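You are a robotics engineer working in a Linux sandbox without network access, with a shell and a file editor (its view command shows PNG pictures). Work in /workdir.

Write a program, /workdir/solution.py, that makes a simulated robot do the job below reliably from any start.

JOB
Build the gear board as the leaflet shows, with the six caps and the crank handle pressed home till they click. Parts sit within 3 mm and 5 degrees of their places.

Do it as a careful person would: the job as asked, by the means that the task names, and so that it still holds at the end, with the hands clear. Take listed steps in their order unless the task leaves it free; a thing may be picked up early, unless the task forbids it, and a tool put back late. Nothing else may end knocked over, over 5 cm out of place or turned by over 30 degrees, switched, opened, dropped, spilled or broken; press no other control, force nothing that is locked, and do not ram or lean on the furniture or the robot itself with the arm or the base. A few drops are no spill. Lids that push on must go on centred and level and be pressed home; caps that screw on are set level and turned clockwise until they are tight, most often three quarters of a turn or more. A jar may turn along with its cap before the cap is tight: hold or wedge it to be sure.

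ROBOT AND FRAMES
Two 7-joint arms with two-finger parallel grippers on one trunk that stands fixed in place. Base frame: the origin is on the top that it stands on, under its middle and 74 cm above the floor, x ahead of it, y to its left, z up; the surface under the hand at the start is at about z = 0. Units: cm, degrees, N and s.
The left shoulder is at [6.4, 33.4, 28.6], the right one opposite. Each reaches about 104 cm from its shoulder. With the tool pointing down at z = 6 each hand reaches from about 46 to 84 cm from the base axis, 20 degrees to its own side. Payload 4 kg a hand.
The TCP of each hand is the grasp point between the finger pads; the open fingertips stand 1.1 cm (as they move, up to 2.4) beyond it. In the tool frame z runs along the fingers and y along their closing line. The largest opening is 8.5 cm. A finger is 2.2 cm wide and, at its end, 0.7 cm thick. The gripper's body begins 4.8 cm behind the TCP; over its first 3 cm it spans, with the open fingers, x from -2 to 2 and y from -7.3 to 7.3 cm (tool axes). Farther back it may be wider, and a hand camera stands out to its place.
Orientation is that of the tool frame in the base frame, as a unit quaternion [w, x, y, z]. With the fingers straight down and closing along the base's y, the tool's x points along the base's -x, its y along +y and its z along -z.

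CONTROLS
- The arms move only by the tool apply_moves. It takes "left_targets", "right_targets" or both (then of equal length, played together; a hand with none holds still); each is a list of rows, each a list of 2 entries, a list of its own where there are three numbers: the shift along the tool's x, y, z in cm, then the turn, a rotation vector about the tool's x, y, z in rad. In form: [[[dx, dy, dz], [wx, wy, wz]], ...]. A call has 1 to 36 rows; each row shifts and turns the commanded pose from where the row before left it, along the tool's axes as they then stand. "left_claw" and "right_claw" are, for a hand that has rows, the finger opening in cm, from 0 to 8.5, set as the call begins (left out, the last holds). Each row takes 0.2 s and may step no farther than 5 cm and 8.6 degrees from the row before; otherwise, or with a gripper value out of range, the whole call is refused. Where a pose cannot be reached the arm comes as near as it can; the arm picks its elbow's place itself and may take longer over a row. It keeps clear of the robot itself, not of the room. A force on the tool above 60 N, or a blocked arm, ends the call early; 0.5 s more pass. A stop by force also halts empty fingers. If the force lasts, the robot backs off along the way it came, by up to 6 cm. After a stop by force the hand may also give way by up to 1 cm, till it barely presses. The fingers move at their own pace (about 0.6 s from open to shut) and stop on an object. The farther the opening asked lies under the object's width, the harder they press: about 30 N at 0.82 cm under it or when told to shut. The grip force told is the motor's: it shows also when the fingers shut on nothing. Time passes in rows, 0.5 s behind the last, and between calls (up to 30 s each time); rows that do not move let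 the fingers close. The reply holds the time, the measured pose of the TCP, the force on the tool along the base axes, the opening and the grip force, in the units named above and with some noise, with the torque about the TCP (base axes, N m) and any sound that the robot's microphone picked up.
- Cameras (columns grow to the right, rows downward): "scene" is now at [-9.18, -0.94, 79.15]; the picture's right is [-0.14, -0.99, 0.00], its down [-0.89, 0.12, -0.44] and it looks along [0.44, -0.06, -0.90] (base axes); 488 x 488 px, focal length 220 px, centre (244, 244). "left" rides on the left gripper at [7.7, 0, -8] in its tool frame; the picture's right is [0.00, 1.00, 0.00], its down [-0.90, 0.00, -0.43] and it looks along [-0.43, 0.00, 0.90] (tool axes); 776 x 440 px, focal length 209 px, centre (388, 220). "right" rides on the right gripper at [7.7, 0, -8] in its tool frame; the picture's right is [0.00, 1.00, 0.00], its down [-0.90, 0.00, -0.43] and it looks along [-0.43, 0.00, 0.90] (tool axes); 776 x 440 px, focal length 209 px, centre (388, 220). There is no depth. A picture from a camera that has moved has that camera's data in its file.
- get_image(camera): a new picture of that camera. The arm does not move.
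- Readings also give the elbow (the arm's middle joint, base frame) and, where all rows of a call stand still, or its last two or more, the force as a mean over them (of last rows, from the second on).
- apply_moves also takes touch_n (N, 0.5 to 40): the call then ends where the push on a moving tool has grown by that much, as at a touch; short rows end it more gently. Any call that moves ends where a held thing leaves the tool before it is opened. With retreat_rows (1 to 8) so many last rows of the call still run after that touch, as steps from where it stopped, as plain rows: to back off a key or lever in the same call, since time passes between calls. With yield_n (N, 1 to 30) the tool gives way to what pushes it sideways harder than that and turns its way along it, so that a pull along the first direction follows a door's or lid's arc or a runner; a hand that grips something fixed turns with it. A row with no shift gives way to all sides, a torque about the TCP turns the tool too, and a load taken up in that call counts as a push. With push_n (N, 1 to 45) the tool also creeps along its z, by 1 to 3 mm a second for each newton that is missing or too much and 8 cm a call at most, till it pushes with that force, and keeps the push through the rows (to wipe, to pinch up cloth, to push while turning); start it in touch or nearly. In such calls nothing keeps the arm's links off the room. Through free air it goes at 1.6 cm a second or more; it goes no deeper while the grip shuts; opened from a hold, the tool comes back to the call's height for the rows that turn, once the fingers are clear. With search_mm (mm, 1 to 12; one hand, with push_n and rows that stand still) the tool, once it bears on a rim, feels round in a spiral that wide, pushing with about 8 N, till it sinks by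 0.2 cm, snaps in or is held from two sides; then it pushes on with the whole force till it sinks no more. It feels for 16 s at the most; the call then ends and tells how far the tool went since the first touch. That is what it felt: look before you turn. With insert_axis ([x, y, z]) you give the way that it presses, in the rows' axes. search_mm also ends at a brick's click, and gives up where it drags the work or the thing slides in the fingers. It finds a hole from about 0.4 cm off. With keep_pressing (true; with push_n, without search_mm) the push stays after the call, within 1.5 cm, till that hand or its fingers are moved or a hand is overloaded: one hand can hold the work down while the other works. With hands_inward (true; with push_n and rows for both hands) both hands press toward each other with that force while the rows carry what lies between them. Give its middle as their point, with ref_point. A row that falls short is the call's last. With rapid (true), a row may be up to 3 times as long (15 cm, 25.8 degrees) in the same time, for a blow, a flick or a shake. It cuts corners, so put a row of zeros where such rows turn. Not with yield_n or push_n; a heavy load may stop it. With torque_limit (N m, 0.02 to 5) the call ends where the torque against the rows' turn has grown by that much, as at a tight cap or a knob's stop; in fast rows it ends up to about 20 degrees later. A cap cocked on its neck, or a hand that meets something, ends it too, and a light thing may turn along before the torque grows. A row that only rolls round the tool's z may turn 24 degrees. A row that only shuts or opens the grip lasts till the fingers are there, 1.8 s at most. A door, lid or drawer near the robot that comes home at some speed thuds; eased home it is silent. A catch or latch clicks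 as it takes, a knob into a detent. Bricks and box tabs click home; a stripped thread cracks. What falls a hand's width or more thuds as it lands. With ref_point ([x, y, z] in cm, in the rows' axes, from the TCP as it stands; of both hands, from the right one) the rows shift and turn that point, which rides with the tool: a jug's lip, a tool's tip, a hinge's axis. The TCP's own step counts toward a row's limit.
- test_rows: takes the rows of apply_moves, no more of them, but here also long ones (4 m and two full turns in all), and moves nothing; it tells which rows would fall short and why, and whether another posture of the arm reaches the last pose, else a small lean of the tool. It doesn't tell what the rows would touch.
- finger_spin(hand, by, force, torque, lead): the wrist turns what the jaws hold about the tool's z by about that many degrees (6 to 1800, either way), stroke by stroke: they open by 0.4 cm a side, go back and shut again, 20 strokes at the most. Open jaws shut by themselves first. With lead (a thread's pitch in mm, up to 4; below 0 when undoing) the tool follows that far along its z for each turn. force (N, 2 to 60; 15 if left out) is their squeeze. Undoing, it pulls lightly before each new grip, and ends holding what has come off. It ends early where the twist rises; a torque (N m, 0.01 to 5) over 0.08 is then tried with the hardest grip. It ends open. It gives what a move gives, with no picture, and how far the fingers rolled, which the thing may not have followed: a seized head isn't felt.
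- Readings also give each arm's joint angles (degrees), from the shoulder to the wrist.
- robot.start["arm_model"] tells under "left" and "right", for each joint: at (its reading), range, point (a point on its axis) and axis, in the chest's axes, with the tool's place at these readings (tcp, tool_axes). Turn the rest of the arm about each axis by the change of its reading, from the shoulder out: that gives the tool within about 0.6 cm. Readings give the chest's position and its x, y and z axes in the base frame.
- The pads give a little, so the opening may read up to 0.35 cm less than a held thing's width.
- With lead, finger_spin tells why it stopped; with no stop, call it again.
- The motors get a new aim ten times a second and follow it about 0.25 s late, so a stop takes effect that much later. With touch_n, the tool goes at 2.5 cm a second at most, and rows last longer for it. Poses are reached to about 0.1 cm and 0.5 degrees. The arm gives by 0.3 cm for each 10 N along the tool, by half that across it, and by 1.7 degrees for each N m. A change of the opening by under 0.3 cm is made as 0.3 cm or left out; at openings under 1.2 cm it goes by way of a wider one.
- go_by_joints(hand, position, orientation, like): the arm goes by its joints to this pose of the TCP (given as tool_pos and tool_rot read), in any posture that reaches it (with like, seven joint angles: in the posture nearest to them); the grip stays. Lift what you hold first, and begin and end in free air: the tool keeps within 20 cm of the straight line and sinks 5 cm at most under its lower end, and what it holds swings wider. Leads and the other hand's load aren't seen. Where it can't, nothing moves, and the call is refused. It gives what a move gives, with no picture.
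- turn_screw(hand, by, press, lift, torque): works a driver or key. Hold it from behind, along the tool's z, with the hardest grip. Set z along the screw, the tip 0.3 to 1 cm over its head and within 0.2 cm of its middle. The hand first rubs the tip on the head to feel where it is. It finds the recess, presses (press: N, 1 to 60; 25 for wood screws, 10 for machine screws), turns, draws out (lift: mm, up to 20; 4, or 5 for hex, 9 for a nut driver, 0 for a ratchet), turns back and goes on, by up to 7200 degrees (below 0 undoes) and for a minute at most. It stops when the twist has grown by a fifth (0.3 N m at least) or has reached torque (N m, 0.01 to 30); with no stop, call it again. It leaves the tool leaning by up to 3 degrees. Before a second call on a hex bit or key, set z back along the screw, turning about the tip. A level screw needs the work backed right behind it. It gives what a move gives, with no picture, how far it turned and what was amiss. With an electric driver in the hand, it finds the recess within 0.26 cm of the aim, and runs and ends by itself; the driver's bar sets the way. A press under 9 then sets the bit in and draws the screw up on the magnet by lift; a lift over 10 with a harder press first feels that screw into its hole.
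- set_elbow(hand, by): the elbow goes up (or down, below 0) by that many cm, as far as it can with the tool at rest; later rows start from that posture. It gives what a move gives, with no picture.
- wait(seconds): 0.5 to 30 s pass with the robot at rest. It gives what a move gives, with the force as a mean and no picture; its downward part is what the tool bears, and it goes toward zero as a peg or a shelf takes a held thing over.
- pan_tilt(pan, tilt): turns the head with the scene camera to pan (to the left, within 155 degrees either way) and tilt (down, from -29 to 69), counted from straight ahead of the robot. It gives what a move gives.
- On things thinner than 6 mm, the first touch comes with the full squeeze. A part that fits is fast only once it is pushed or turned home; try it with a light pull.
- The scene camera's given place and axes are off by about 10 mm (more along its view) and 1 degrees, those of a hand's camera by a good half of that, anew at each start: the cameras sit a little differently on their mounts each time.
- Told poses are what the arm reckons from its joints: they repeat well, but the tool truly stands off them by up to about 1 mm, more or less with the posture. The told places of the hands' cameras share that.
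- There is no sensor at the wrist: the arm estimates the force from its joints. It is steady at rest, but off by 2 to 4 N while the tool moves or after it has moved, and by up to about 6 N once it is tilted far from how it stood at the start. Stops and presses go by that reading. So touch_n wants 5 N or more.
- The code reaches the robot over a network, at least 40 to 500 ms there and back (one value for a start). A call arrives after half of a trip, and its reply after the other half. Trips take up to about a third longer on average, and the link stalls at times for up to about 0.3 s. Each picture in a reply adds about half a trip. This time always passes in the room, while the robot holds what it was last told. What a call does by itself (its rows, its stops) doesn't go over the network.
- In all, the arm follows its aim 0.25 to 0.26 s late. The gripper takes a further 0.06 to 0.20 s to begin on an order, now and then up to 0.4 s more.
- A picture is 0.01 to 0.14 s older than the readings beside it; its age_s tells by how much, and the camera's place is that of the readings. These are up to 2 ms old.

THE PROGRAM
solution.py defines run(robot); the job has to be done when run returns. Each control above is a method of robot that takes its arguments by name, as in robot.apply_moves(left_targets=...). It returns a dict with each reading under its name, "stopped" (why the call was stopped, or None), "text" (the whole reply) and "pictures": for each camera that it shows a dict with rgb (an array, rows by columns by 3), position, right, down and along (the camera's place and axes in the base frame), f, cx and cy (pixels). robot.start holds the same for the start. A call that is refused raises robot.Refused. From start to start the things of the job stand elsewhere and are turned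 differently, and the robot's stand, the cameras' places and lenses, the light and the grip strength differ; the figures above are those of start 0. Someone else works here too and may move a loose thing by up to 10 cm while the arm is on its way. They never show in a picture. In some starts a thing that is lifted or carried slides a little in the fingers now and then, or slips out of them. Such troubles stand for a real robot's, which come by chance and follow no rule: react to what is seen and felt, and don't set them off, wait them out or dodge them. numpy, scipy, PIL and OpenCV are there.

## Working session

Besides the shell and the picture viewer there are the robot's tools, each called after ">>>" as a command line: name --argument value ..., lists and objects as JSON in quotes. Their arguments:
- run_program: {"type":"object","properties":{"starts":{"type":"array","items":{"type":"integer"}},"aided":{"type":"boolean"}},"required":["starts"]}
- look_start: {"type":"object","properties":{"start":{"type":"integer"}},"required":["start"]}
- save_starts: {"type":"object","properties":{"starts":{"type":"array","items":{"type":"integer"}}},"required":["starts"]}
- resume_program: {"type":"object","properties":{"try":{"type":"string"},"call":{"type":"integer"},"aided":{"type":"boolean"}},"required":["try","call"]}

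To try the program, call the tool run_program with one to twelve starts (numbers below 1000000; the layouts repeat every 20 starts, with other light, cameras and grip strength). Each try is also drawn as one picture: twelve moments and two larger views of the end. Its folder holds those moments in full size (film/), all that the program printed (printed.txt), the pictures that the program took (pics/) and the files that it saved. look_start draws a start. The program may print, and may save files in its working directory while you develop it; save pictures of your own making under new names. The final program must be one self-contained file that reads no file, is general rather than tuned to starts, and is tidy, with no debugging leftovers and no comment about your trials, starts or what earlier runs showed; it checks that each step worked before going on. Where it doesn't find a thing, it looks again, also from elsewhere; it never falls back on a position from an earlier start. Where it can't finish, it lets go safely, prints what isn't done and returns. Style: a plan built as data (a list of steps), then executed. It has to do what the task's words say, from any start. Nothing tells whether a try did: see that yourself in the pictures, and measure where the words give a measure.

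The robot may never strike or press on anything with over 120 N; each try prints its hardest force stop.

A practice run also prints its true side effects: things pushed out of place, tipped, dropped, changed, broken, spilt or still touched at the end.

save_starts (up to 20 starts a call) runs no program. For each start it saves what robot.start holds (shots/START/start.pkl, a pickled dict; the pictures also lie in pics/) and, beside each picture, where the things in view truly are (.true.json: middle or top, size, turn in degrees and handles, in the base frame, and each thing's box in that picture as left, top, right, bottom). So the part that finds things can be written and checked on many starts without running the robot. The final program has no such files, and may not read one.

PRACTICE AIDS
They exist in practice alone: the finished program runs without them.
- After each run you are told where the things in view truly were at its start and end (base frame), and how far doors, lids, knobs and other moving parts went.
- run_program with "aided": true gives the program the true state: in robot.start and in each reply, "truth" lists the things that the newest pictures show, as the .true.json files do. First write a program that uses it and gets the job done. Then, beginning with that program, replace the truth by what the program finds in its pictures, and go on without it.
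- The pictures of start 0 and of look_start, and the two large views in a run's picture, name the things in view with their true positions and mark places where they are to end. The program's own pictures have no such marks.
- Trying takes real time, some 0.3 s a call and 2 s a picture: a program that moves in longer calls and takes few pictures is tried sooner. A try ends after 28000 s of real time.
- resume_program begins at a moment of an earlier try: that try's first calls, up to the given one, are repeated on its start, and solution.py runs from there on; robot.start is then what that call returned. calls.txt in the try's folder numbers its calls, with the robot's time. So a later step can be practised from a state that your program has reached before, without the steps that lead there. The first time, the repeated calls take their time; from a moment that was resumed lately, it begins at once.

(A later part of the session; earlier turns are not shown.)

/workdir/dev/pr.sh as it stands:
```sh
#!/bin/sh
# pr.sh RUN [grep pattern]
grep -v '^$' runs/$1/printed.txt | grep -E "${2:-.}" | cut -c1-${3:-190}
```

```bash
cd /workdir && cat src/f_desk.py
```

```text
# ---------------------------------------------------------------- knowing the desk

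CLOSE_LOOK, WIDE_LOOK = 19.0, 33.0      # distances of the camera
PARKING_HEIGHT = 20.0
# Views of the empty board that show where a camera sits: (place along it, distance, spin, tilt).
CALIBRATION_VIEWS = [(0, 32, 35, 0), (8, 22, 35, 22), (-8, 20, 60, 0), (0, 22, 120, -10),
                     (8, 20, 170, 0), (-7, 23, 200, 20), (0, 25, 110, 22)]
# Where to look for parts, from the board's middle: beside it first, then all around.
TRAY_SPOTS = [(1, -31), (1, 31)]
OTHER_SPOTS = [(0, 10), (0, -10)] + [(x, y) for y in (10, -10, 30, -30, 48, -48) for x in (10, -12)]
SURVEY_RADIUS = 14.5


@dataclass(eq=False)
class Loose:
    part: Part
    pose: np.ndarray

    def is_tumbled(self):
        return lean_of(self.pose) > 3


def nearest_turn(pose, period, like):
    """The pose, turned about its axis by a multiple of `period` to be nearest to `like`."""
    apart = bearing((inverse(pose) @ like)[:3, 0])
    return pose @ turn(z=apart - wrap(apart, period) if period else apart)


class Desk:
    """Looks at the board and the parts, and keeps track of where they are."""

    def __init__(self, robot, places):
        self.robot, self.places = robot, places
        self.hands = [Hand(robot, "left"), Hand(robot, "right")]
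        self.hand = self.hands[0]       # the one at work
        self.board = self.layout = None     # the board's pose, now and as it was first set out
        self.loose = []
        self.rests = []     # spots on the trays where the gears lay at first
        self.spins = itertools.cycle((45, 45, 80, 110, 60))     # each survey has another outlook

    def prepare(self):
        self.board = self.search_board()
        self.note_layout()
        for hand in self.hands[::-1]:
            self.stand_aside(hand)
        for hand in self.hands:
            self.calibrate(hand)
        self.note_layout()
        for spot in TRAY_SPOTS:
            self.survey(carry(self.layout, [*spot, 0]))
        for part in self.wanted():
            self.search(part, TRAY_SPOTS)
        self.rests = [np.r_[item.pose[:2, 3], TRAY_FLOOR] for item in self.loose if item.part.teeth]

    def note_layout(self):
        self.layout = self.board
        for hand in self.hands:
            hand.leaflet = self.layout @ LEAFLET

    # ------------------------------------------------------------ the two hands

    def stand_aside(self, hand, *spots):
        """Takes a hand out to its own side, well away from the board and the given spots."""
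        if self.board is not None:
            spots += (place_of(self.board) + [0, 4 * hand.side, 0],)
        out = max([abs(hand.shoulder[1])] + [hand.side * spot[1] + 37 for spot in spots])
        parking = hand.pose_at(np.array([hand.shoulder[0] + 25, hand.side * out, PARKING_HEIGHT, 45, 0, 0]))
        _, y, z = place_of(hand.pose)
        if hand.is_twisted():
            hand.rise(PARKING_HEIGHT)
            hand.untwist(parking)
        elif hand.side * y < out - 4 or z < PARKING_HEIGHT - 2:
            hand.rise()
            hand.travel(parking, claw=4.5, within=8)

    def engage(self, hand, *spots):
        """Makes `hand` the one at work and gets the other out of its way."""
        self.stand_aside(next(other for other in self.hands if other is not hand), *spots)
        self.hand = hand
        hand.rise()
        if hand.is_twisted():
            self.stand_aside(hand)

    def engage_near(self, spot):
        """Keeps the hand at work on, unless the spot is far easier for the other."""
        def effort(hand):
            distance = length((spot - hand.shoulder)[:2])
            return max(0, distance - 42, 5 * (19 - distance)) + 7 * (hand is not self.hand)

        self.engage(min(self.hands, key=effort), spot)

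    def look_at(self, spot, distance, spin=45, tilt=0, roll=0):
        self.hand.rise()
        self.hand.travel(self.hand.vantage(spot, distance, spin, tilt, roll), within=12)
        return self.hand.look()

    # ------------------------------------------------------------ the board

    def search_board(self):
        """The board's rough pose: with the head as it stands, then turned, then from the hands."""
        pan, tilt = self.robot.start["head pan, tilt"]
        for turned in (None, 0, 30, -30):
            if turned is not None:
                for hand in self.hands:
                    self.stand_aside(hand)
                self.robot.pan_tilt(pan=pan + turned, tilt=tilt)
            board = find_board(View(self.robot.get_image(camera="scene")["pictures"]["scene"]))
            if board is not None:
                return board
        for hand in self.hands:
            board = find_board(hand.look())
            if board is not None:
                return board
        raise Setback("the board is not to be seen")

    def calibrate(self, hand):
        """Finds how the hand's camera sits, and the table's height, from views of the board."""
        for _ in range(3):
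            self.engage(hand, place_of(self.board))
            views = [self.look_at(carry(self.board, [0, along, BOARD_TOP]), *attitude_)
                     for along, *attitude_ in CALIBRATION_VIEWS]
            mount, board = hand.mount, self.board
            hand.cast = colour_cast(views, board)
            self.adjust_camera(hand, views, [BOARD], 25, (40, 20, 10, 4, 2))
            self.board = max((self.board @ turn(z=way) for way in (0, 180)), key=lambda pose: sum(
                fit([view], self.board_model(), pose, [0.2] * 6, (3,)).support for view in views))
            if self.adjust_camera(hand, views, self.board_model(), 2, (3, 2)) > 0.55:
                hand.table, self.board[2, 3] = self.board[2, 3], 0.0
                hand.pose = shift(z=-hand.table) @ hand.pose
                return
            hand.mount, self.board = mount, board
            self.stand_aside(hand)
            self.board = self.search_board()
        raise Setback(f"the {hand.name} camera does not show the board clearly")

    def adjust_camera(self, hand, views, model, margin, reaches):
        """Fits the camera's mount and the board to all views. Returns the share that agrees."""
        edges = [fit([hand.frame(view, margin)], model, self.board, [2, 2, 1, 1, 1, 2], reaches).edges[0]
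                 for view in views]

        def poses(values):
            return hand.mount @ offset(values[:6]), self.board @ shift(*values[6:9]) @ turn(z=values[9])

        def misses(values):
            mount, board = poses(values)
            return np.concatenate([e.misses(board, e.view.tool @ mount) for e in edges])

        values = np.zeros(10)
        for tolerance in (40, 10, 3, 1.5):
            values, _ = adjust(misses, values, [1] * 6 + [3, 3, 0.2, 3], tolerance)
        agreeing = (np.abs(misses(values)) < 1.2).sum() / sum(e.expected for e in edges)
        hand.mount, self.board = poses(values)
        for view in views:
            hand.frame(view)
        return agreeing

    def board_model(self):
        """The board's outline and, for each peg, its washer, its end or its cap."""
        model = [BOARD]
        for wheel, cap in zip(self.places[:6], self.places[6:]):
            if cap.filled:
                model.append(lathe("white", CAP_PROFILE, cap.seat))
            elif wheel.filled:
                model.append(lathe("wood", [(-0.1, 0.5), (0.7, 0.5), (0.8, 0.4)], cap.seat))
            else:
                model.append(lathe("white", [(-0.05, 1.02), (0, 1.02)], wheel.seat))
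        return model

    def sight_board(self, view):
        """The board's pose as this picture shows it, with the arm's own small errors in it."""
        for reaches in ((5, 3, 2), (30, 15, 6, 3, 2)):
            found = fit([view], self.board_model(), self.board, [1, 1, 0.08, 0.15, 0.15, 1], reaches)
            if found.match > 0.45 and found.doubt[:2].max() < 0.1:
                self.board = shift(*place_of(found.pose)[:2]) @ turn(z=bearing(found.pose[:3, 0]))
                return found.pose
        raise Setback("the board is not where it was")

    def past_tops(self, view, board):
        """The picture without the caps and the crank handle that are in place."""
        return view.without([(place.part.model[0], board @ place.seat)
                             for place in self.places[6:] if place.filled])

    def sight_placed(self, place, view):
        """The pose of a place's part in the board's frame, or None if it is not on its peg."""
        part, board = place.part, self.sight_board(view)
        if part.teeth:
            view = self.past_tops(view, board)
        found = max((fit_part([view], part, board @ place.seat @ shift(z=raised), (0.1, 0.1, 0.4))
                     for raised in (0, 0.9)), key=lambda found: found.match)
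        pose = inverse(board) @ found.pose
        if part.teeth and self.places[-1].filled:       # the handle hides its hole
            pose = nearest_turn(pose, 360 / part.teeth, place.seat)
        off = place_of(pose - place.seat)
        return pose if found.is_clear() and length(off[:2]) < 0.25 and -0.5 < off[2] < 1.4 else None

    def check(self, place):
        """Looks at a place, if need be twice, and tells whether its part is on it."""
        spot = place_of(self.board @ place.seat)
        self.engage_near(spot)
        spin = np.clip(self.hand.stance(self.hand.pose)[3], 30, 330)
        for tilt, roll in ((15, 0), (10, 15)):
            place.pose = self.sight_placed(place, self.look_at(spot, CLOSE_LOOK - 3, spin, tilt, roll))
            if place.filled:
                return True
        place.clicked = False
        return False

    # ------------------------------------------------------------ the loose parts

    def is_spoken_for(self, part, point, view):
        """Whether what shows at a point is the leaflet's print or belongs to the board."""
        eye, end = carry(inverse(self.hand.leaflet), [place_of(view.pose), point])
        _, across, up = eye + (end - eye) * eye[0] / (eye[0] - end[0])
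        if eye[0] < 0 < end[0] + 0.5 and abs(across) < LEAFLET_HALF_WIDTH and up < LEAFLET_HEIGHT:
            return True
        on_board = carry(inverse(self.board), point)
        return not part.teeth and any(length((on_board - place_of(place.seat))[:2]) < 1.2
                                      for place in self.places if place.filled == (place.part is CAP))

    def wanted(self):
        return list(dict.fromkeys(place.part for place in self.places if not place.filled))

    def missing(self, part):
        """How many parts of this kind are neither on their places nor known to lie somewhere."""
        return (sum(place.part is part and not place.filled for place in self.places)
                - sum(item.part is part for item in self.loose))

    def is_known(self, point):
        """Whether a point lies on or right beside one of the known loose parts."""
        return any(length((item.part.middle(item.pose) - point)[:2]) < item.part.radius + 0.5
                   for item in self.loose)

    def note(self, part, pose):
        self.loose = [item for item in self.loose if item.part is not part
                      or part is CAP and length(part.middle(item.pose) - part.middle(pose)) > 1.2]
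        self.loose.append(Loose(part, settled(part, pose)))

    def survey(self, spot, sought=None):
        """Notes the parts that stand around a spot; looks closer where `sought` may have tumbled."""
        self.engage_near(spot)
        spin = next(self.spins)
        views = [self.look_at(spot, WIDE_LOOK, spin, roll=roll) for roll in (-12, 12)]
        self.loose = [item for item in self.loose
                      if length((place_of(item.pose) - spot)[:2]) > SURVEY_RADIUS
                      or fit_part(views, item.part, item.pose, [0.3] * 3, 1, (3, 2)).is_clear()]
        doubtful = []
        for part in self.wanted():
            points = [point for point in find_spots(views, part, spot, SURVEY_RADIUS)
                      if not self.is_spoken_for(part, point, views[0])]
            for point in points[:20 if part is CAP else 3]:
                if self.missing(part) <= 0 or self.is_known(point):
                    continue
                found = fit_standing(views, part, point)
                if found and (found.match > 0.8 or part is not sought):
                    self.note(part, found.pose)
                elif part is sought:
                    doubtful.insert(0 if found else len(doubtful), point)
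        for point in doubtful[:2]:
            if self.missing(sought) > 0 and not self.is_known(point):
                self.examine(sought, point)

    def examine(self, part, point):
        """Looks at a point from three sides and notes the part there, however it lies."""
        self.engage_near(point)
        views = [self.look_at(point, CLOSE_LOOK, 45, tilt, roll)
                 for tilt, roll in ((0, 25), (30, 0), (0, -25))]
        for point in find_spots(views, part, point, 3.0)[:2]:
            found = fit_tumbled(views, part, point)
            if found.is_clear() and not self.is_spoken_for(part, part.middle(found.pose), views[0]):
                self.note(part, found.pose)
                return

    def search(self, part, spots):
        for spot in spots:
            if self.missing(part) > 0:
                self.survey(carry(self.layout, [*spot, 0]), part)

    def find_loose(self, part):
        """The nearest loose part of this kind. Where one is missing, looks all over the table."""
        self.search(part, TRAY_SPOTS + OTHER_SPOTS)
        known = [item for item in self.loose if item.part is part]
        if not known:
            raise Setback(f"no {part.name} is to be found")
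        return min(known, key=lambda item: length(place_of(item.pose - self.board)))

    def confirm(self, item, views):
        """Refits a loose part in fresh pictures; its height and lean take two or more of them.

        Where it has gone or lies otherwise than was thought, it is looked for anew.
        """
        part, before = item.part, item.pose
        shifts, lean = (0.5, 0.5, 0.4 if views[1:] else 0.05), 0.3
        if item.is_tumbled():
            shifts, lean = ([0.3] * 3, 4) if views[1:] else ([0.15] * 3, 2)
        found = fit_part(views, part, before, shifts, lean, (8, 4, 2, 2))
        if views[1:] and found.match < 0.8:
            other = fit_tumbled(views, part, part.middle(found.pose))
            found = other if other.match > found.match + 0.1 else found
        if not found.is_clear():
            self.loose.remove(item)
            self.examine(part, part.middle(before))
            raise Setback(f"the {part.name} is no longer where it was")
        item.pose = settled(part, nearest_turn(found.pose, part.period, before))
        if length(step_between(before, item.pose)[3:]) > 15:
            raise Setback(f"the {part.name} lies otherwise than it seemed")
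```

```bash
cd /workdir && cat src/g_job.py
```

```text
# ---------------------------------------------------------------- the job

CARRY_HEIGHT = 7.6          # of a held part's underside: above the pegs and caps
RIDING = 0.6                # a gear that stands this high rides on its neighbour's teeth
TRIES = 7
GRIP_TILTS = (15, 10, 20, 5, 25, 0, 30, -10, -20, 40)
STEEP_TILTS = (50, 55, 60)  # for the crank handle, which cannot be stood up to be gripped anew
LOW_TILT, HIGH_TILT = -30, 65       # how far the hand can tilt with its fingers at the table
RELAY_COST = 1.0            # of setting a part down and gripping it anew, as `strain` counts
# Shifts along and across the fingers to try, in turn, where a part does not go on.
TRIAL_SHIFTS = [(0, 0), (0, 0), (0.12, 0), (-0.12, 0), (0, 0.12), (0, -0.12), (0.25, 0), (-0.25, 0)]
# Ever firmer presses: the force that ends each, and its step, which adds to that force.
PRESSES = [(16, 0.1), (28, 0.1), (40, 0.1), (40, 0.22)]


@dataclass
class Transfer:
    """A way to move a part."""
    cost: float = np.inf
    hand: Hand = None
    grasp: np.ndarray = None    # the tool's pose in the part's frame
    width: float = None         # of the part between the fingers
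    goal: np.ndarray = None     # the part's pose at the end


def opening_for(width):
    return min(width + 1.8, WIDEST)


def grasp_pose(part, spin, tilt):
    """The tool's pose in a part's frame, with the fingers tilted about their closing line."""
    sine, cosine = np.sin(np.radians(tilt)), np.cos(np.radians(tilt))
    tip = shift(-0.55 * np.clip(3 * sine, -1, 1) * cosine, 0, part.grip + 1.1 * abs(sine))
    return turn(z=spin) @ tip @ attitude(0, tilt) @ shift(z=-FINGERTIP)


def pressing_pose(spin, tilt):
    """The tool's pose that sets the shut fingertips, or their lower edge, on the origin."""
    return attitude(spin, tilt) @ shift(1.0 * np.sign(tilt), 0, -FINGERTIP)


class Job(Desk):
    """Carries out the steps of the plan."""

    def __init__(self, robot, plan):
        super().__init__(robot, list(dict.fromkeys(place for _, place in plan)))
        # The part in the hand: where it lay, its pose in the tool's frame, and its width.
        self.source = self.held = self.width = None

    # ------------------------------------------------------------ keeping clear

    def stacked_on(self, place):
        """A place and the other one on the same peg."""
        return [other for other in self.places if length(place_of(other.seat - place.seat)[:2]) < 1]

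    def obstacles(self, without):
        """What stands in a hand's way, as upright cylinders of x, y, radius and top."""
        things = [(item.part, item.pose) for item in self.loose if item not in without]
        things += [(place.part, self.board @ place.seat) for place in self.places
                   if place.filled and place not in without]
        cylinders = [(0, 0, 5, 90)] + [(*hand.shoulder[:2], 7, 40) for hand in self.hands]
        for part, pose in things:
            for low, high, radius in ((0, 1.0, part.radius), (0, part.height, part.width / 2)):
                ends = carry(pose, [(0, 0, low), (0, 0, high)])
                cylinders.append((*ends.mean(0)[:2], radius + length(ends[1, :2] - ends[0, :2]) / 2,
                                  ends[:, 2].max() + radius * np.sin(np.radians(lean_of(pose)))))
        cylinders += [(*place_of(self.board @ place.seat)[:2], 0.5, PEG_TOP) for place in self.places
                      if place.part.teeth and place not in without]
        return np.array(cylinders)

    def strain(self, hand, pose, points, cylinders):
        """The cost of a tool pose by how near it is to the arm's limits and to other things."""
        steep = max(0, 150 - lean_of(pose))
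        if steep > 40:
            return np.inf
        inward, outward = np.minimum(hand.leeway(pose), hand.leeway(shift(z=7) @ pose))
        spin = hand.stance(pose)[3]
        across = -hand.side * bearing(carry(pose, [0, 0, -WRIST]) - hand.shoulder)
        if min(inward, outward) < 0 or abs(spin - 180) > 162 - steep or across > 78:
            return np.inf
        lowest = np.where(points[:, 2] < -4, TRAY_RIM + 0.5, 0.05)
        points = carry(pose, points)
        apart = np.hypot(points[:, :1] - cylinders[:, 0], points[:, 1:2] - cylinders[:, 1])
        over_board = np.abs(carry(inverse(self.board), points)) - [*BOARD_HALF, BOARD_TOP - 0.5]
        room = min(np.maximum(apart - cylinders[:, 2], points[:, 2:] - cylinders[:, 3]).min(),
                   over_board.max(1).min(), hand.room_to_leaflet(pose) - 1)
        if room < 0.15 or (points[:, 2] < lowest).any():
            return np.inf
        tried = sum(length(place_of(pose - other)[:2]) < 5
                    and length(step_between(pose, other)[3:]) < 25 for other in hand.unreached)
        return (3 * tried + 3 * max(0, 0.9 - room) + 0.1 * max(0, 2 - inward) + 0.1 * max(0, 8 - outward)
                + 0.02 * max(0, across - 45) + 0.15 * max(0, across - 66)
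                + 0.03 * max(0, abs(spin - 180) - 145) + 0.002 * spin + 0.03 * steep)

    def easiest(self, tools, opening, place):
        """Of several poses of the tool, the one that suits best, and the hand for it."""
        points, around = hand_points(opening), self.obstacles(self.stacked_on(place))
        cost, hand, tool = min(((self.strain(hand, tool, points, around) + extra
                                 + 0.3 * (hand is not self.hand), hand, tool)
                                for extra, tool in tools for hand in self.hands), key=lambda way: way[0])
        if not np.isfinite(cost):
            raise Setback(f"neither hand reaches the {place.name}")
        self.engage(hand, place_of(tool))
        return hand, tool

    def plan_transfer(self, item, seat, period, around):
        """The easiest way to take a part to a seat, on which it may be turned by `period`."""
        part = item.part
        spins = np.arange(0, 359.9, part.period / max(1, round(part.period / 12)) or 12)
        apart = spins[:, None] - spins
        barred = np.where(np.abs(wrap(apart, period or spins[1])) < 0.1, 0, np.inf)
        at_source, at_seat = hand_points(opening_for(part.width)), hand_points(part.width + 1)
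        ways = [Transfer()]
        for hand, tilt in itertools.product(self.hands, GRIP_TILTS + STEEP_TILTS * (part is CRANK)):
            grasps = [grasp_pose(part, spin, tilt) for spin in spins]
            take = np.array([self.strain(hand, item.pose @ g, at_source, around) for g in grasps])
            if np.isfinite(take).any():
                put = np.array([self.strain(hand, seat @ g, at_seat, around) for g in grasps])
                costs = take[:, None] + put + barred + 0.02 * abs(tilt - 15) + 0.2 * (hand is not self.hand)
                first, last = np.unravel_index(costs.argmin(), costs.shape)
                ways.append(Transfer(costs[first, last], hand, grasps[first], part.width,
                                     seat @ turn(z=-apart[first, last])))
        return min(ways, key=lambda way: way.cost)

    def plan_relay(self, item, seat, rests, around):
        """The easiest way to a spot on a tray from which the part can go on to its seat."""
        part, ways = item.part, [Transfer()]
        for rest, yaw in itertools.product(rests, np.arange(0, part.period or 1, 90)):
            rest = shift(*rest) @ turn(z=yaw)
            ways.append(self.plan_transfer(item, rest, part.period, around))
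            if np.isfinite(ways[-1].cost):
                onward = self.plan_transfer(Loose(part, rest), seat, part.period, around)
                ways[-1].cost += RELAY_COST + onward.cost
        return min(ways, key=lambda way: way.cost)

    def plan_righting(self, item, rests, around):
        """A way to take an overturned part across its rim and set it on a tray, more upright.

        Where it cannot be stood up at once, it is to lie so that it is easy to go on with.
        """
        part, width = item.part, 2 * item.part.radius - 0.1
        points = hand_points(opening_for(width))
        picks, puts = [], [Transfer()]
        for spin, tilt in itertools.product(range(0, 360, 10), range(-180, 180, 10)):
            tool = item.pose @ shift(z=part.waist) @ attitude(spin, tilt) @ shift(z=0.6 - FINGERTIP)
            if abs(tool[2, 1]) < 0.12 and width < WIDEST - 0.8:
                tool = shift(z=max(0, part.lowest(item.pose) + 0.2 - carry(tool, points)[:, 2].min())) @ tool
                left = max(0, tilt - HIGH_TILT, LOW_TILT - tilt) * (part is not CRANK)
                picks += [(self.strain(hand, tool, points, around) + left / 15, hand, tool)
                          for hand in self.hands]
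        cost, hand, tool = min(picks, key=lambda pick: pick[0], default=(np.inf, None, None))
        if not np.isfinite(cost):
            return Transfer()
        grasp = inverse(item.pose) @ tool
        for rest, yaw, tilt in itertools.product(rests, range(0, 360, 20), range(LOW_TILT, HIGH_TILT + 1, 5)):
            goal = attitude(yaw, tilt) @ inverse(grasp)
            lowest = min(part.lowest(goal), carry(goal @ grasp, points)[:, 2].min() - 0.1)
            goal = shift(*rest[:2] - part.middle(goal)[:2], rest[2] - lowest) @ goal
            left = abs(lean_of(goal) - 87 * (part is CRANK))
            extra = left / 15 + self.strain(hand, goal @ grasp, points, around)
            if lean_of(goal) > 50:
                onward = shift(*rest + 3.5 * UP) @ attitude(bearing(goal[:3, 2]) + 180, LOW_TILT)
                extra += min(5, *(self.strain(other, onward, points, around) for other in self.hands))
            puts.append(Transfer(cost + extra, hand, grasp, width, goal))
        return min(puts, key=lambda way: way.cost)

    def plan_route(self, item, place):
        """The way to a place or, where that is awkward, to a handier spot on a tray.

        Also tells whether it is the former.
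        """
        part, seat = item.part, self.board @ place.seat
        around = self.obstacles([item] + self.stacked_on(place))
        way = direct = self.plan_transfer(item, seat, part.period, around)
        rooms = [(np.hypot(*(around[:, :2] - rest[:2]).T) - around[:, 2]).min() for rest in self.rests]
        rests = [rest for rest, room in zip(self.rests, rooms) if room > part.radius + 0.5]
        if direct.cost > RELAY_COST + 0.8 and part is not CRANK:
            way = min(direct, self.plan_relay(item, seat, rests, around), key=lambda way: way.cost)
        if not np.isfinite(way.cost) and item.is_tumbled():
            way = self.plan_righting(item, rests, self.obstacles([item]))
        if not np.isfinite(way.cost):
            raise Setback(f"neither hand can take the {part.name} to its place")
        return way, way is direct

    # ------------------------------------------------------------ handling

    def take(self, item, way):
        """Grips a part, after a close look and one more just above it."""
        part = item.part
        hand = way.hand
        self.engage(hand, place_of(item.pose), place_of(way.goal))
        _, _, _, spin, tilt, _ = hand.stance(item.pose @ way.grasp)
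        close = self.look_at(place_of(item.pose), CLOSE_LOOK, spin, min(tilt, 20))
        self.confirm(item, [close])
        tool = item.pose @ way.grasp
        upward = UP - tool[:3, 1] * tool[2, 1]
        depth = ((carry(item.pose, part.model[0].rings) - carry(tool, FINGERTIP * UP)) @ upward).max()
        above = shift(*upward * (depth + 1.0 + 0.5 * item.is_tumbled())) @ tool
        hand.travel(shift(z=max(SAFE_HEIGHT - above[2, 3], 1.5)) @ above, claw=opening_for(way.width))
        if hand.slide(above, step=0.5, touch=10):
            raise Setback(f"something is in the way to the {part.name}")
        nearest = hand.look()
        self.confirm(item, [nearest, close])
        if not item.is_tumbled():
            self.confirm(item, [nearest])
        if hand.slide(item.pose @ way.grasp, step=0.25, touch=8):
            raise Setback(f"something is in the way to the {part.name}")
        hand.grip(0)
        self.loose.remove(item)
        if abs(hand.opening / way.width - 1) > 0.14:
            raise Setback(f"the fingers missed the {part.name}")
        self.hold(item)
        self.held[1, 3] -= carry(self.held, (part.grip + 0.5) * UP)[1]

    def hold(self, item):
        self.source, self.held, self.width = item, inverse(self.hand.pose) @ item.pose, self.hand.opening

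    def is_holding(self):
        return self.source is not None and self.hand.opening > 0.8 * self.width

    def carry_over(self, goal):
        """Lifts the held part and brings it over a pose."""
        hand, part = self.hand, self.source.part
        over = shift(z=CARRY_HEIGHT - part.lowest(goal)) @ goal @ inverse(self.held)
        hand.rise(max(over[2, 3], hand.pose[2, 3] + CARRY_HEIGHT - part.lowest(hand.pose @ self.held)))
        if not self.is_holding():
            raise Setback(f"the {part.name} has slipped out")
        hand.travel(over)

    def sight_held(self, view):
        """The pose of the held part in the tool's frame; it may have slid in the fingers."""
        part, pose = self.source.part, view.tool @ self.held
        view = self.past_tops(view, self.board) if part.teeth else view
        axes = pose @ turn(z=bearing((inverse(pose) @ view.tool)[:3, 1]) - 90) @ shift(z=part.grip + 0.5)
        spread = np.array([0.3, 0.1, 0.12, 0.7, 2.0, 5 if part.teeth else 0.01])
        spread[2:5] *= 2 if self.source.is_tumbled() else 1
        fits = []
        for slid in (0, 0.25, -0.25, 0.5, -0.5):
            guess = axes @ shift(slid) @ inverse(axes) @ pose
            fits.append(fit([view], part.model, guess, spread, (4, 3, 2), axes @ shift(slid)))
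            if fits[-1].match > 0.7:
                break
        best = max(fits, key=lambda found: found.match)
        if best.match < 0.4:
            raise Setback(f"the {part.name} does not sit well in the fingers")
        return inverse(view.tool) @ best.pose

    def sight_seat(self, place):
        """Looks at the held part and the board. Returns the pose of the place's seat."""
        view = self.hand.look()
        self.held = self.sight_held(view)
        view = view.without([(place.part.model[0], view.tool @ self.held)])
        seat = self.sight_board(view) @ place.seat
        if place.part is CRANK:
            wheel = self.places[0]
            on_wheel = inverse(wheel.seat) @ place.seat
            found = fit([self.past_tops(view, self.board)], wheel.part.model[::2],
                        seat @ inverse(on_wheel), [0.1, 0.1, 0.05, 0.2, 0.2, 5])
            if not found.is_clear():
                raise Setback("the crank hole is not to be seen")
            seat = found.pose @ on_wheel
        return nearest_turn(seat, place.part.period, view.tool @ self.held)

    def insert(self, place, goal):
        """Lowers the held part onto its place, giving way to the side where it catches."""
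        hand, part = self.hand, place.part
        for above in (0.9, 0.55, 0.3):
            hand.slide(shift(z=part.depth + above) @ goal, step=0.3)
        free, way = place_of(goal), place_of(goal - hand.pose)
        for force in (5, 8, 9, 10):
            way[2] = goal[2, 3] - 0.45 - hand.pose[2, 3]
            hand.slide(shift(*way) @ hand.pose, step=0.135, touch=force)
            gap = hand.pose[2, 3] - goal[2, 3]
            if gap < 0.35:
                return True
            way = 1.5 * (place_of(hand.pose) - free)
            free += way
            if gap > part.depth - 0.3 and force > 5 and length(way[:2]) < 0.05:
                break
        return False

    def turn_true(self, place):
        """Turns the held gear on its peg till its teeth stand as the leaflet shows."""
        for _ in range(3):
            seat = self.sight_seat(place)
            turned = bearing((inverse(seat) @ self.hand.pose @ self.held)[:3, 0])
            if abs(turned) < 1.2:
                return
            self.hand.slide(seat @ turn(z=-turned) @ inverse(seat) @ self.hand.pose, step=0.1)

    def let_go(self):
        self.hand.grip(min(self.width + 1, WIDEST))
        self.source = self.held = None
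        self.hand.rise()

    def put_on(self, place, goal):
        hand, part = self.hand, place.part
        self.carry_over(goal)
        for trial in TRIAL_SHIFTS:
            hand.slide(shift(z=goal[2, 3] + part.depth + 1.4 - (hand.pose @ self.held)[2, 3]) @ hand.pose)
            tool = self.sight_seat(place) @ inverse(self.held)
            tool = shift(*(tool[:3, :2] @ trial)[:2]) @ tool
            hand.sounds.clear()
            if self.insert(place, tool):
                try:
                    if part.teeth:
                        self.turn_true(place)
                finally:
                    self.let_go()
                place.clicked = hand.sounds[-1:] in (["snap"], ["click"])
                return
        raise Setback(f"the {place.name} does not go on")

    def set_down(self, pose):
        """Carries the held part to a pose on the table or a tray, and lets it go there."""
        hand = self.hand
        self.carry_over(pose)
        tool = pose @ inverse(self.held)
        hand.slide(shift(z=1.2) @ tool, step=0.5, touch=8)
        hand.slide(shift(z=-0.6) @ tool, step=0.12, touch=5)
        self.let_go()

    def release(self):
        """Sets down what is still held, and opens the fingers."""
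        hand = self.hand
        hand.grip(None)
        if self.is_holding():
            self.set_down(self.source.pose)
        self.source = self.held = None
        hand.grip(max(hand.opening, 4.5))

    def recover(self, place):
        """After a setback: frees the hand and looks at the work afresh."""
        self.release()
        spot = place_of(self.hand.pose) * [1, 1, 0]
        if not self.check(place) and self.missing(place.part) > 0:
            self.survey(spot, place.part)

    # ------------------------------------------------------------ the steps

    def fit(self, place):
        """Fetches a part and puts it on its place."""
        if place.filled:
            return
        for _ in range(4):
            item = self.find_loose(place.part)
            way, is_direct = self.plan_route(item, place)
            self.take(item, way)
            if is_direct:
                self.put_on(place, way.goal)
                break
            self.set_down(way.goal)
            self.survey(place_of(way.goal) * [1, 1, 0], place.part)
        if not self.check(place):
            raise Setback(f"the {place.name} is not on its seat")

    def mesh(self, place):
        """Turns a gear on its peg till it is down and its teeth stand as the leaflet shows."""
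        self.fit(place)
        part = place.part
        raised, turned = place.errors()
        if raised < RIDING and abs(turned) < 2.8:
            return
        found = place.seat @ shift(z=raised * (raised > RIDING)) @ turn(z=turned)
        hand, tool = self.easiest([(0.02 * abs(tilt - 15), self.board @ found @ grasp_pose(part, spin, tilt))
                                   for spin in range(0, 360, 12) for tilt in (0, 15, 25)],
                                  part.width + 1.2, place)
        grasp = inverse(self.board @ found) @ tool
        hand.travel(shift(z=SAFE_HEIGHT - tool[2, 3]) @ tool, claw=part.width + 1.2)
        board = self.sight_board(hand.look())
        if hand.slide(board @ found @ grasp, step=0.3, touch=8):
            raise Setback(f"something is in the way to the {part.name}")
        hand.grip(0)
        self.hold(Loose(part, board @ found))
        try:
            self.turn_true(place)
            if raised > RIDING:
                hand.slide(shift(z=-raised - 0.3) @ hand.pose, step=0.12, touch=5)
        finally:
            self.let_go()
        if not self.check(place) or place.errors()[0] > RIDING or abs(place.errors()[1]) > 3.3:
            raise Setback(f"the {part.name} does not mesh")

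    def press(self, place):
        """Presses a cap or the crank handle with shut fingertips, ever harder till it clicks."""
        self.fit(place)
        if place.clicked:
            return
        top = self.board @ shift(*place_of(place.pose)[:2], place.seat[2, 3] + place.part.height)
        hand, tool = self.easiest([(0.03 * tilt + 0.5 * (tilt > 0), top @ pressing_pose(spin, tilt))
                                   for spin in range(0, 360, 15) for tilt in (0, 10, 15, 20, 25, 30)], 0, place)
        hand.travel(shift(z=max(SAFE_HEIGHT - tool[2, 3], 1.5)) @ tool, claw=0)
        hand.slide(shift(z=1.0) @ tool, step=0.5)
        hand.slide(shift(z=0.8) @ tool)
        hand.sounds.clear()
        for force, step in PRESSES:
            hand.slide(shift(z=-2.8) @ hand.pose, step=step, touch=force)
            if hand.sounds:
                break
        is_down = abs(hand.pose[2, 3] - tool[2, 3]) < 0.3
        hand.rise()
        hand.grip(4.5)
        place.clicked = hand.sounds[-1] != "pop" if hand.sounds else is_down
        if not place.clicked:
            raise Setback(f"the {place.name} has not clicked")

    def inspect(self, place):
        """A last look at a place; whatever has come amiss there is put right."""
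        self.check(place)
        (self.mesh if place.part.teeth else self.press)(place)

    def perform(self, action, place):
        """Carries out a step; after a setback it takes stock and tries again."""
        for attempt in range(TRIES):
            try:
                if attempt:
                    self.recover(place)
                return getattr(self, action)(place)
            except Setback as setback:
                print(f"{action} {place.name}: {setback}")
        raise Setback(f"{action} {place.name} has failed {TRIES} times")

    def withdraw(self):
        """Frees the hands and takes them clear of the work."""
        for move in [self.release] + [lambda hand=hand: self.stand_aside(hand) for hand in self.hands]:
            try:
                move()
            except (Setback, self.robot.Refused) as why:
                print(f"While withdrawing: {why}")


def run(robot):
    plan = make_plan()
    job = Job(robot, plan)
    done = 0
    try:
        job.prepare()
        for action, place in plan:
            job.perform(action, place)
            done += 1
        print("The gear board is built.")
    except (Setback, robot.Refused) as why:
        print(f"Stopped: {why}")
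        print("Not done:", ", ".join(f"{action} {place.name}" for action, place in plan[done:]))
    job.withdraw()
```

```bash
cd /workdir && ls runs | tail -20; for s in 20 22; do echo "== $s"; dev/pr.sh 016_start$s '^[a-zA-Z]' 200 | grep -v 'dropped$' | sed 's/array//g' | uniq -c; done
```

```text
013_start2
013_start4
013_start5
013_start6
014_start11
014_start12
014_start13
014_start14
014_start6
014_start7
014_start8
014_start9
015_start20
015_start22
015_start23
015_start24
016_start20
016_start22
016_start23
016_start24
== 20
      1 DROP blue gear 0.19 [34.97 15.01] [([34.9, 15.3, 2.3], 8)]
      6 fit blue gear: the blue gear lies otherwise than it seemed
      1 DEAD fit blue gear has failed 7 times
      1 DROP yellow gear 0.82 [32.99  1.97] [([33.0, 2.0, 3.6], 0)]
      1 DROP green gear 0.9 [ 30.89 -11.28] [([29.8, -11.8, 5.5], 41)]
      1 DROP red gear 0.21 [26.51 10.18] [([26.6, 8.5, 2.0], 16)]
      1 DROP purple gear 0.56 [ 28.02 -23.6 ] [([27.2, -23.4, 3.6], 1)]
      1 DROP orange gear 0.92 [ 27.44 -16.69] [([27.3, -17.4, 5.4], 47)]
      1 DROP cap of the blue gear 0.74 [ 28.3  -10.97] [([25.4, -13.5, 3.1], 180)]
      3 fit cap of the blue gear: something is in the way to the cap
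      1 fit cap of the blue gear: the cap lies otherwise than it seemed
      2 fit cap of the blue gear: neither hand can take the cap to its place
      1 DEAD fit cap of the blue gear has failed 7 times
      7 fit cap of the yellow gear: neither hand can take the cap to its place
      1 DEAD fit cap of the yellow gear has failed 7 times
      7 fit cap of the green gear: neither hand can take the cap to its place
      1 DEAD fit cap of the green gear has failed 7 times
      7 fit cap of the red gear: neither hand can take the cap to its place
      1 DEAD fit cap of the red gear has failed 7 times
      7 fit cap of the purple gear: neither hand can take the cap to its place
      1 DEAD fit cap of the purple gear has failed 7 times
      7 fit cap of the orange gear: neither hand can take the cap to its place
      1 DEAD fit cap of the orange gear has failed 7 times
      1 DROP crank handle 0.97 [25.77 -1.26] [([25.8, -1.3, 5.0], 1)]
      6 fit crank handle: neither hand can take the crank handle to its place
      1 DEAD fit crank handle has failed 7 times
      1 The gear board is built.
== 22
      1 DROP blue gear 0.88 [28.87 23.16] [([31.0, 23.0, 5.5], 29)]
      6 fit blue gear: neither hand can take the blue gear to its place
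      1 DEAD fit blue gear has failed 7 times
      1 DROP yellow gear 0.83 [33.1  22.37] [([42.8, 24.8, 1.7], 126)]
      1 DROP green gear 0.52 [34.57  0.07] [([34.7, 0.2, 3.6], 0)]
      1 DROP red gear 0.82 [31.86 13.06] [([33.8, 12.3, 4.8], 30)]
      1 DROP purple gear 0.74 [28.55  0.58] [([35.9, 0.9, 4.1], 131)]
      1 DROP orange gear 0.59 [26.54 19.51] [([26.1, 19.2, 5.5], 48)]
      1 DROP cap of the blue gear 0.83 [28.2  14.03] [([23.7, 17.6, 3.4], 90)]
      1 DROP cap of the yellow gear 0.24 [ 34.83 -11.92] [([34.7, -11.8, 1.2], 0)]
      1 DROP cap of the green gear 0.26 [ 25.82 -12.01] [([25.9, -11.4, 1.2], 0)]
      1 DROP cap of the red gear 0.26 [ 30.92 -17.46] [([30.9, -17.4, 1.2], 0)]
      1 DROP cap of the purple gear 0.31 [ 33.65 -16.71] [([33.7, -16.7, 1.2], 0)]
      1 DROP cap of the orange gear 0.14 [ 24.84 -22.81] [([24.2, -22.0, 1.2], 0)]
      1 DROP crank handle 0.6 [31.59  2.3 ] [([31.7, 2.3, 5.0], 0)]
      6 fit crank handle: no crank handle is to be found
      1 DEAD fit crank handle has failed 7 times
      1 The gear board is built.
```

```bash
cd /workdir && for s in 23 24; do echo "== $s"; dev/pr.sh 016_start$s '^[a-zA-Z]' 200 | grep -v 'dropped$' | sed 's/array//g' | uniq -c; done
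```

```text
== 23
      1 DROP blue gear 0.87 [22.01 -4.96] [([22.5, -2.9, 3.6], 1)]
      1 DROP yellow gear 0.13 [30.44 16.91] [([30.4, 16.9, 1.7], 0)]
      1 DROP green gear 0.16 [ 30.92 -37.43] [([31.1, -39.5, 2.2], 9)]
      1 DROP red gear 0.36 [21.73 -1.83] [([21.5, 3.9, 2.6], 107)]
      1 DROP purple gear 0.78 [ 21.55 -26.81] [([25.9, -24.3, 4.1], 131)]
      6 fit purple gear: neither hand can take the purple gear to its place
      1 DEAD fit purple gear has failed 7 times
      1 fit orange gear: the orange gear is no longer where it was
      1 DROP orange gear 0.44 [21.69 -5.13] [([22.9, 0.6, 2.7], 32)]
      1 DROP cap of the blue gear 0.68 [ 21.43 -20.49] [([21.5, -20.4, 3.1], 0)]
      6 fit cap of the blue gear: neither hand can take the cap to its place
      1 DEAD fit cap of the blue gear has failed 7 times
      7 fit cap of the yellow gear: neither hand can take the cap to its place
      1 DEAD fit cap of the yellow gear has failed 7 times
      1 fit cap of the green gear: the cap is no longer where it was
      2 fit cap of the green gear: neither hand can take the cap to its place
      4 fit cap of the green gear: the cap is no longer where it was
      1 DEAD fit cap of the green gear has failed 7 times
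      1 fit cap of the red gear: something is in the way to the cap
      1 fit cap of the red gear: the cap is no longer where it was
      2 fit cap of the red gear: something is in the way to the cap
      1 fit cap of the red gear: the cap is no longer where it was
      1 DROP cap of the red gear 0.75 [ 27.47 -12.42] [([32.3, -10.0, 0.8], 180)]
      1 fit cap of the red gear: neither hand can take the cap to its place
      1 DEAD fit cap of the red gear has failed 7 times
      7 fit cap of the purple gear: neither hand can take the cap to its place
      1 DEAD fit cap of the purple gear has failed 7 times
      7 fit cap of the orange gear: neither hand can take the cap to its place
      1 DEAD fit cap of the orange gear has failed 7 times
      1 DROP crank handle 0.33 [ 28.71 -38.55] [([27.1, -48.6, 1.3], 90)]
      6 fit crank handle: neither hand can take the crank handle to its place
      1 DEAD fit crank handle has failed 7 times
      1 The gear board is built.
== 24
      1 DROP blue gear 0.7 [30.87 -1.65] [([30.8, -1.7, 3.6], 0)]
      1 DROP yellow gear 0.46 [35.04  6.92] [([34.9, 7.2, 1.7], 0)]
      1 DROP green gear 0.15 [ 38.11 -37.72] [([38.1, -38.1, 2.4], 12)]
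      1 DROP red gear 0.96 [ 33.06 -19.02] [([34.4, -18.1, 5.4], 55)]
      1 DROP purple gear 0.92 [ 28.99 -24.26] [([30.0, -26.8, 4.0], 129)]
      1 DROP orange gear 0.87 [ 27.59 -21.25] [([27.0, -21.5, 5.4], 44)]
      1 DROP cap of the blue gear 0.98 [27.87 -7.89] [([29.3, -11.3, 4.1], 151)]
      1 fit cap of the blue gear: the cap is no longer where it was
      2 fit cap of the blue gear: the fingers missed the cap
      3 fit cap of the blue gear: something is in the way to the cap
      1 DEAD fit cap of the blue gear has failed 7 times
      1 fit cap of the yellow gear: the cap lies otherwise than it seemed
      6 fit cap of the yellow gear: the fingers missed the cap
      1 DEAD fit cap of the yellow gear has failed 7 times
      7 fit cap of the green gear: the fingers missed the cap
      1 DEAD fit cap of the green gear has failed 7 times
      7 fit cap of the red gear: the fingers missed the cap
      1 DEAD fit cap of the red gear has failed 7 times
      7 fit cap of the purple gear: the fingers missed the cap
      1 DEAD fit cap of the purple gear has failed 7 times
      7 fit cap of the orange gear: the fingers missed the cap
      1 DEAD fit cap of the orange gear has failed 7 times
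      1 DROP crank handle 0.51 [ 32.99 -30.09] [([32.9, -30.2, 5.0], 0)]
      2 fit crank handle: the crank handle is no longer where it was
      4 fit crank handle: no crank handle is to be found
      1 DEAD fit crank handle has failed 7 times
      1 The gear board is built.
```

```bash
cd /workdir && dev/pr.sh 016_start20 . 230 | head -40; echo; dev/pr.sh 016_start22 . 230 | head -34; cat dev/t4.py dev/looks.py dev/t13.py
```

```text
[16 32] calib left 0.9 [ 7.53 -0.62 -7.52] [29.99 -9.89  0.1 ] -0.0
[31 68] calib right 0.91 [ 8.39  0.48 -8.66] [30.05 -9.86  0.02] -0.01
[35 78] survey [ 31.04 -40.86] ['gre 39,-34,0.4,0', 'pur 26,-34,0.4,0', 'cap 24,-47,0.4,0', 'cap 24,-42,0.4,0', 'cap 35,-48,0.4,0', 'cap 30,-42,0.4,0', 'cap 29,-47,0.4,0', 'cap 35,-42,0.4,0', 'cra 41,-47,0.6,0']
[40 87] survey [31.05 21.14] ['gre 39,-34,0.4,0', 'pur 26,-34,0.4,0', 'cap 24,-47,0.4,0', 'cap 24,-42,0.4,0', 'cap 35,-48,0.4,0', 'cap 30,-42,0.4,0', 'cap 29,-47,0.4,0', 'cap 35,-42,0.4,0', 'cra 41,-47,0.6,0', 'blu 37,19,0.4,0', '
[47 103] TOOK blue gear left 0.9 [37. 19. 96. 20.] -> [28. -0. 22. 20.] 2.52 err [-0.04 -0.01  0.  ] -0.6 tilt 0
DROP blue gear 0.19 [34.97 15.01] [([34.9, 15.3, 2.3], 8)]
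fit blue gear: dropped
[55 113]   placed blue gear None False
[57 115]   placed blue gear None False
[67 132] examine blue gear [34.83 15.25  1.  ] ('blue gear', array([34.95, 15.09,  0.91]), array([-0.01,  0.14,  0.99]), 'err [ 0.03 -0.02 -0.1 ] -0.2 tilt 8')
[67 132] survey [35.08 15.25] ['gre 39,-34,0.4,0', 'pur 26,-34,0.4,0', 'cap 24,-47,0.4,0', 'cap 24,-42,0.4,0', 'cap 35,-48,0.4,0', 'cap 30,-42,0.4,0', 'cap 29,-47,0.4,0', 'cap 35,-42,0.4,0', 'cra 41,-47,0.6,0', 'yel 36,30,0.4,0', 
fit blue gear: the blue gear lies otherwise than it seemed
[77 150]   placed blue gear None False
[79 152]   placed blue gear None False
fit blue gear: the blue gear lies otherwise than it seemed
[85 162]   placed blue gear None False
[87 165]   placed blue gear None False
fit blue gear: the blue gear lies otherwise than it seemed
[97 181]   placed blue gear None False
[99 183]   placed blue gear None False
fit blue gear: the blue gear lies otherwise than it seemed
[105 193]   placed blue gear None False
[107 195]   placed blue gear None False
fit blue gear: the blue gear lies otherwise than it seemed
[117 211]   placed blue gear None False
[119 214]   placed blue gear None False
fit blue gear: the blue gear lies otherwise than it seemed
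DEAD fit blue gear has failed 7 times
[130 233] TOOK yellow gear left 0.2 [36. 30. 37. 15.] -> [32. -4. 48. 15.] 2.48 err [ 0.02 -0.02  0.  ] -0.8 tilt 0
DROP yellow gear 0.82 [32.99  1.97] [([33.0, 2.0, 3.6], 0)]
fit yellow gear: dropped
[138 246]   placed yellow gear None False
[140 248]   placed yellow gear None False
[150 265] examine yellow gear [33.15  2.29  2.  ] ('yellow gear', array([33.  ,  1.97,  2.35]), array([0., 0., 1.]), 'err [-0.   -0.03  0.05] -0.2 tilt 0')
[150 265] survey [33.15  2.04] ['gre 39,-34,0.4,0', 'pur 26,-34,0.4,0', 'cap 24,-47,0.4,0', 'cap 24,-42,0.4,0', 'cap 35,-48,0.4,0', 'cap 30,-42,0.4,0', 'cap 29,-47,0.4,0', 'cap 35,-42,0.4,0', 'cra 41,-47,0.6,0', 'red 25,16,0.4,0',
[157 279] TOOK yellow gear left 0.2 [33.  2. 35. 15.] -> [32. -4. 36. 15.] 2.52 err [-0.01  0.06  0.05] -0.4 tilt 0
[161 284]   aim held [-0.02 -0.02  0.11] rot [ 0.1 -0.2 -0.3] m 0.91 board m 0.89 n 268 d [ 0.02 -0.02] z -0.01 err [-0.01 -0.07 -0.01] -0.1 tilt 0
[166 296]   insert [0.03,0.06,3.82] 5[,0.04,-0.01,0.97] 8x[,0.07,-0.02,-0.06]
[167 296]   aim held [-0.   -0.    0.03] rot [ 0.2 -0.9  0.3] m 0.75 board m 0.89 n 241 d [0.01 0.01] z -0.06 err [-0.03 -0.01 -0.09] 0.1 tilt 0
[172 303]   placed yellow gear [ 0.06 -0.05  0.22] 0.1 err [ 0.   -0.02  0.21] 0.4 tilt 0 False

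[18 48] calib left 0.9 [ 8.35 -0.46 -8.77] [30.02 11.3   0.01] -0.11
[33 81] calib right 0.91 [ 8.45 -0.35 -7.3 ] [29.92 11.36  0.16] 0.08
[37 89] survey [ 30.96 -19.64] ['gre 39,-13,0.4,0', 'pur 26,-13,0.4,0', 'cap 24,-21,0.4,0', 'cap 24,-27,0.4,0', 'cap 30,-21,0.4,0', 'cap 35,-26,0.4,0', 'cap 30,-26,0.4,0', 'cap 35,-21,0.4,0', 'cra 41,-26,0.6,0']
[42 99] survey [30.88 42.36] ['gre 39,-13,0.4,0', 'pur 26,-13,0.4,0', 'cap 24,-21,0.4,0', 'cap 24,-27,0.4,0', 'cap 30,-21,0.4,0', 'cap 35,-26,0.4,0', 'cap 30,-26,0.4,0', 'cap 35,-21,0.4,0', 'cra 41,-26,0.6,0', 'blu 37,37,0.4,0', '
[49 113] TOOK blue gear left 0.7 [37. 38. 97. 25.] -> [28. 21. 30. 25.] 2.52 err [-0.05  0.01 -0.  ] -0.5 tilt 0
[51 119]    ! ['left hand out of reach, approached as far as the arm can: row 15 (row 15: joint 4 at its end (1 is at the shoulder); short by 0.5 cm and 0.0 degrees)']
DROP blue gear 0.88 [28.87 23.16] [([31.0, 23.0, 5.5], 29)]
fit blue gear: dropped
[57 127]   placed blue gear None False
[59 129]   placed blue gear None False
[69 146] examine blue gear [30.57 22.66  3.5 ] ('blue gear', array([30.99, 22.92,  5.21]), array([-0.38, -0.29, -0.88]), 'err [-0.51 -0.46 -1.43] 157.7 tilt 29')
[69 146] survey [30.32 23.16] ['gre 39,-13,0.4,0', 'pur 26,-13,0.4,0', 'cap 24,-21,0.4,0', 'cap 24,-27,0.4,0', 'cap 30,-21,0.4,0', 'cap 35,-26,0.4,0', 'cap 30,-26,0.4,0', 'cap 35,-21,0.4,0', 'cra 41,-26,0.6,0', 'yel 37,48,0.4,0', 
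fit blue gear: neither hand can take the blue gear to its place
[73 154]   placed blue gear None False
[75 156]   placed blue gear None False
fit blue gear: neither hand can take the blue gear to its place
[79 160]   placed blue gear None False
[81 162]   placed blue gear None False
fit blue gear: neither hand can take the blue gear to its place
[85 167]   placed blue gear None False
[87 169]   placed blue gear None False
fit blue gear: neither hand can take the blue gear to its place
[91 174]   placed blue gear None False
[93 176]   placed blue gear None False
fit blue gear: neither hand can take the blue gear to its place
[97 180]   placed blue gear None False
[99 182]   placed blue gear None False
fit blue gear: neither hand can take the blue gear to its place
DEAD fit blue gear has failed 7 times
[108 201] TOOK yellow gear left 2.5 [37. 48. 70.  5.] -> [ 32.  17. 317.   5.] 2.44 err [ 0.07 -0.01  0.  ] -0.4 tilt 0
DROP yellow gear 0.83 [33.1  22.37] [([42.8, 24.8, 1.7], 126)]
fit yellow gear: dropped
[117 214]   placed yellow gear None False
[119 216]   placed yellow gear None False
import sys; sys.path.insert(0,'dev')
from replay import *
run=sys.argv[1]; L=load(run); idx=[int(a) for a in sys.argv[2].split(',')]
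box=eval(sys.argv[3]) if len(sys.argv)>3 else (0,0,776,440); z=float(sys.argv[4]) if len(sys.argv)>4 else 1; nc=int(sys.argv[5]) if len(sys.argv)>5 else 2
ims=[]
for i in idx:
    while L[i][0]!='get_image': i-=1
    im=pic(L,i)['rgb'][box[1]:box[3],box[0]:box[2]]; im=cv2.resize(np.ascontiguousarray(im),None,fx=z,fy=z,interpolation=cv2.INTER_CUBIC); cv2.putText(im,str(i),(4,16),0,.6,(255,0,255),2); ims.append(im)
while len(ims)%nc: ims.append(ims[0]*0)
cv2.imwrite('dev/a.png',np.vstack([np.hstack(ims[i:i+nc]) for i in range(0,len(ims),nc)])[...,::-1])
import sys; sys.path.insert(0,'dev')
from replay import *
from clean import *
np.set_printoptions(precision=2,suppress=True,linewidth=200)
def looks(run):
    L=load(run); K=pickle.load(open(f'runs/{run}/looks.pkl','rb'))
    return L,K
def view(L,k):
    v=View(pic(L,k['i'])); v.tool,v.opening=k['tool'],k['opening']; h=Hand.__new__(Hand); h.mount=k['mount']; h.cast=k.get('cast',np.zeros(2)); return h.frame(v)
def truth(L,i):
    T={}
    for j in range(i,max(-1,i-8),-1):
        if L[j][2].get('truth'): return L[j][2]['truth']
    return []
from looks import *
S=pickle.load(open('shots/0/start.pkl','rb'))
class R: start=S
for bx,by in ((30,-9.9),(22.9,-17)):
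    j=Job(R,make_plan()); j.board=shift(bx,by); j.note_layout(); j.rests=[np.r_[bx+x,by+y,.4] for x,y in ((9.5,-24.5),(-3.4,-24.3),(8,26),(-3.5,25),(8,37),(-3,36))]
    for p in j.places[:6]: p.pose=p.seat
    for pl,name in ((j.places[9],'cap'),(j.places[4],'g130'),(j.places[5],'g170'),(j.places[12],'crank')):
        if name=='crank':
            for p in j.places[:12]: p.pose=p.seat
        for at in ((3,-32),):
            o=[]
            for hd in range(0,360,45):
                part=pl.part; it=Loose(part,shift(bx+at[0],by+at[1],.4+part.radius)@turn(z=hd)@turn(y=dict(cap=90,crank=84,g130=130,g170=170)[name])@shift(z=-part.waist)); it.pose=shift(z=.4-part.lowest(it.pose))@it.pose; j.loose=[it]
                try:
                    w,d=j.plan_route(it,pl); h=w.hand; a,b=h.stance(it.pose@w.grasp),h.stance(w.goal@w.grasp); o.append(f"{'' if d else '*'}{h.name[0]}{w.cost:.1f} {a[3]:.0f}/{a[4]:.0f}>{b[3]:.0f}/{b[4]:.0f}L{lean_of(w.goal):.0f}")
                except Setback: o.append('--')
            print(bx,by,name,at,' | '.join(o))
```

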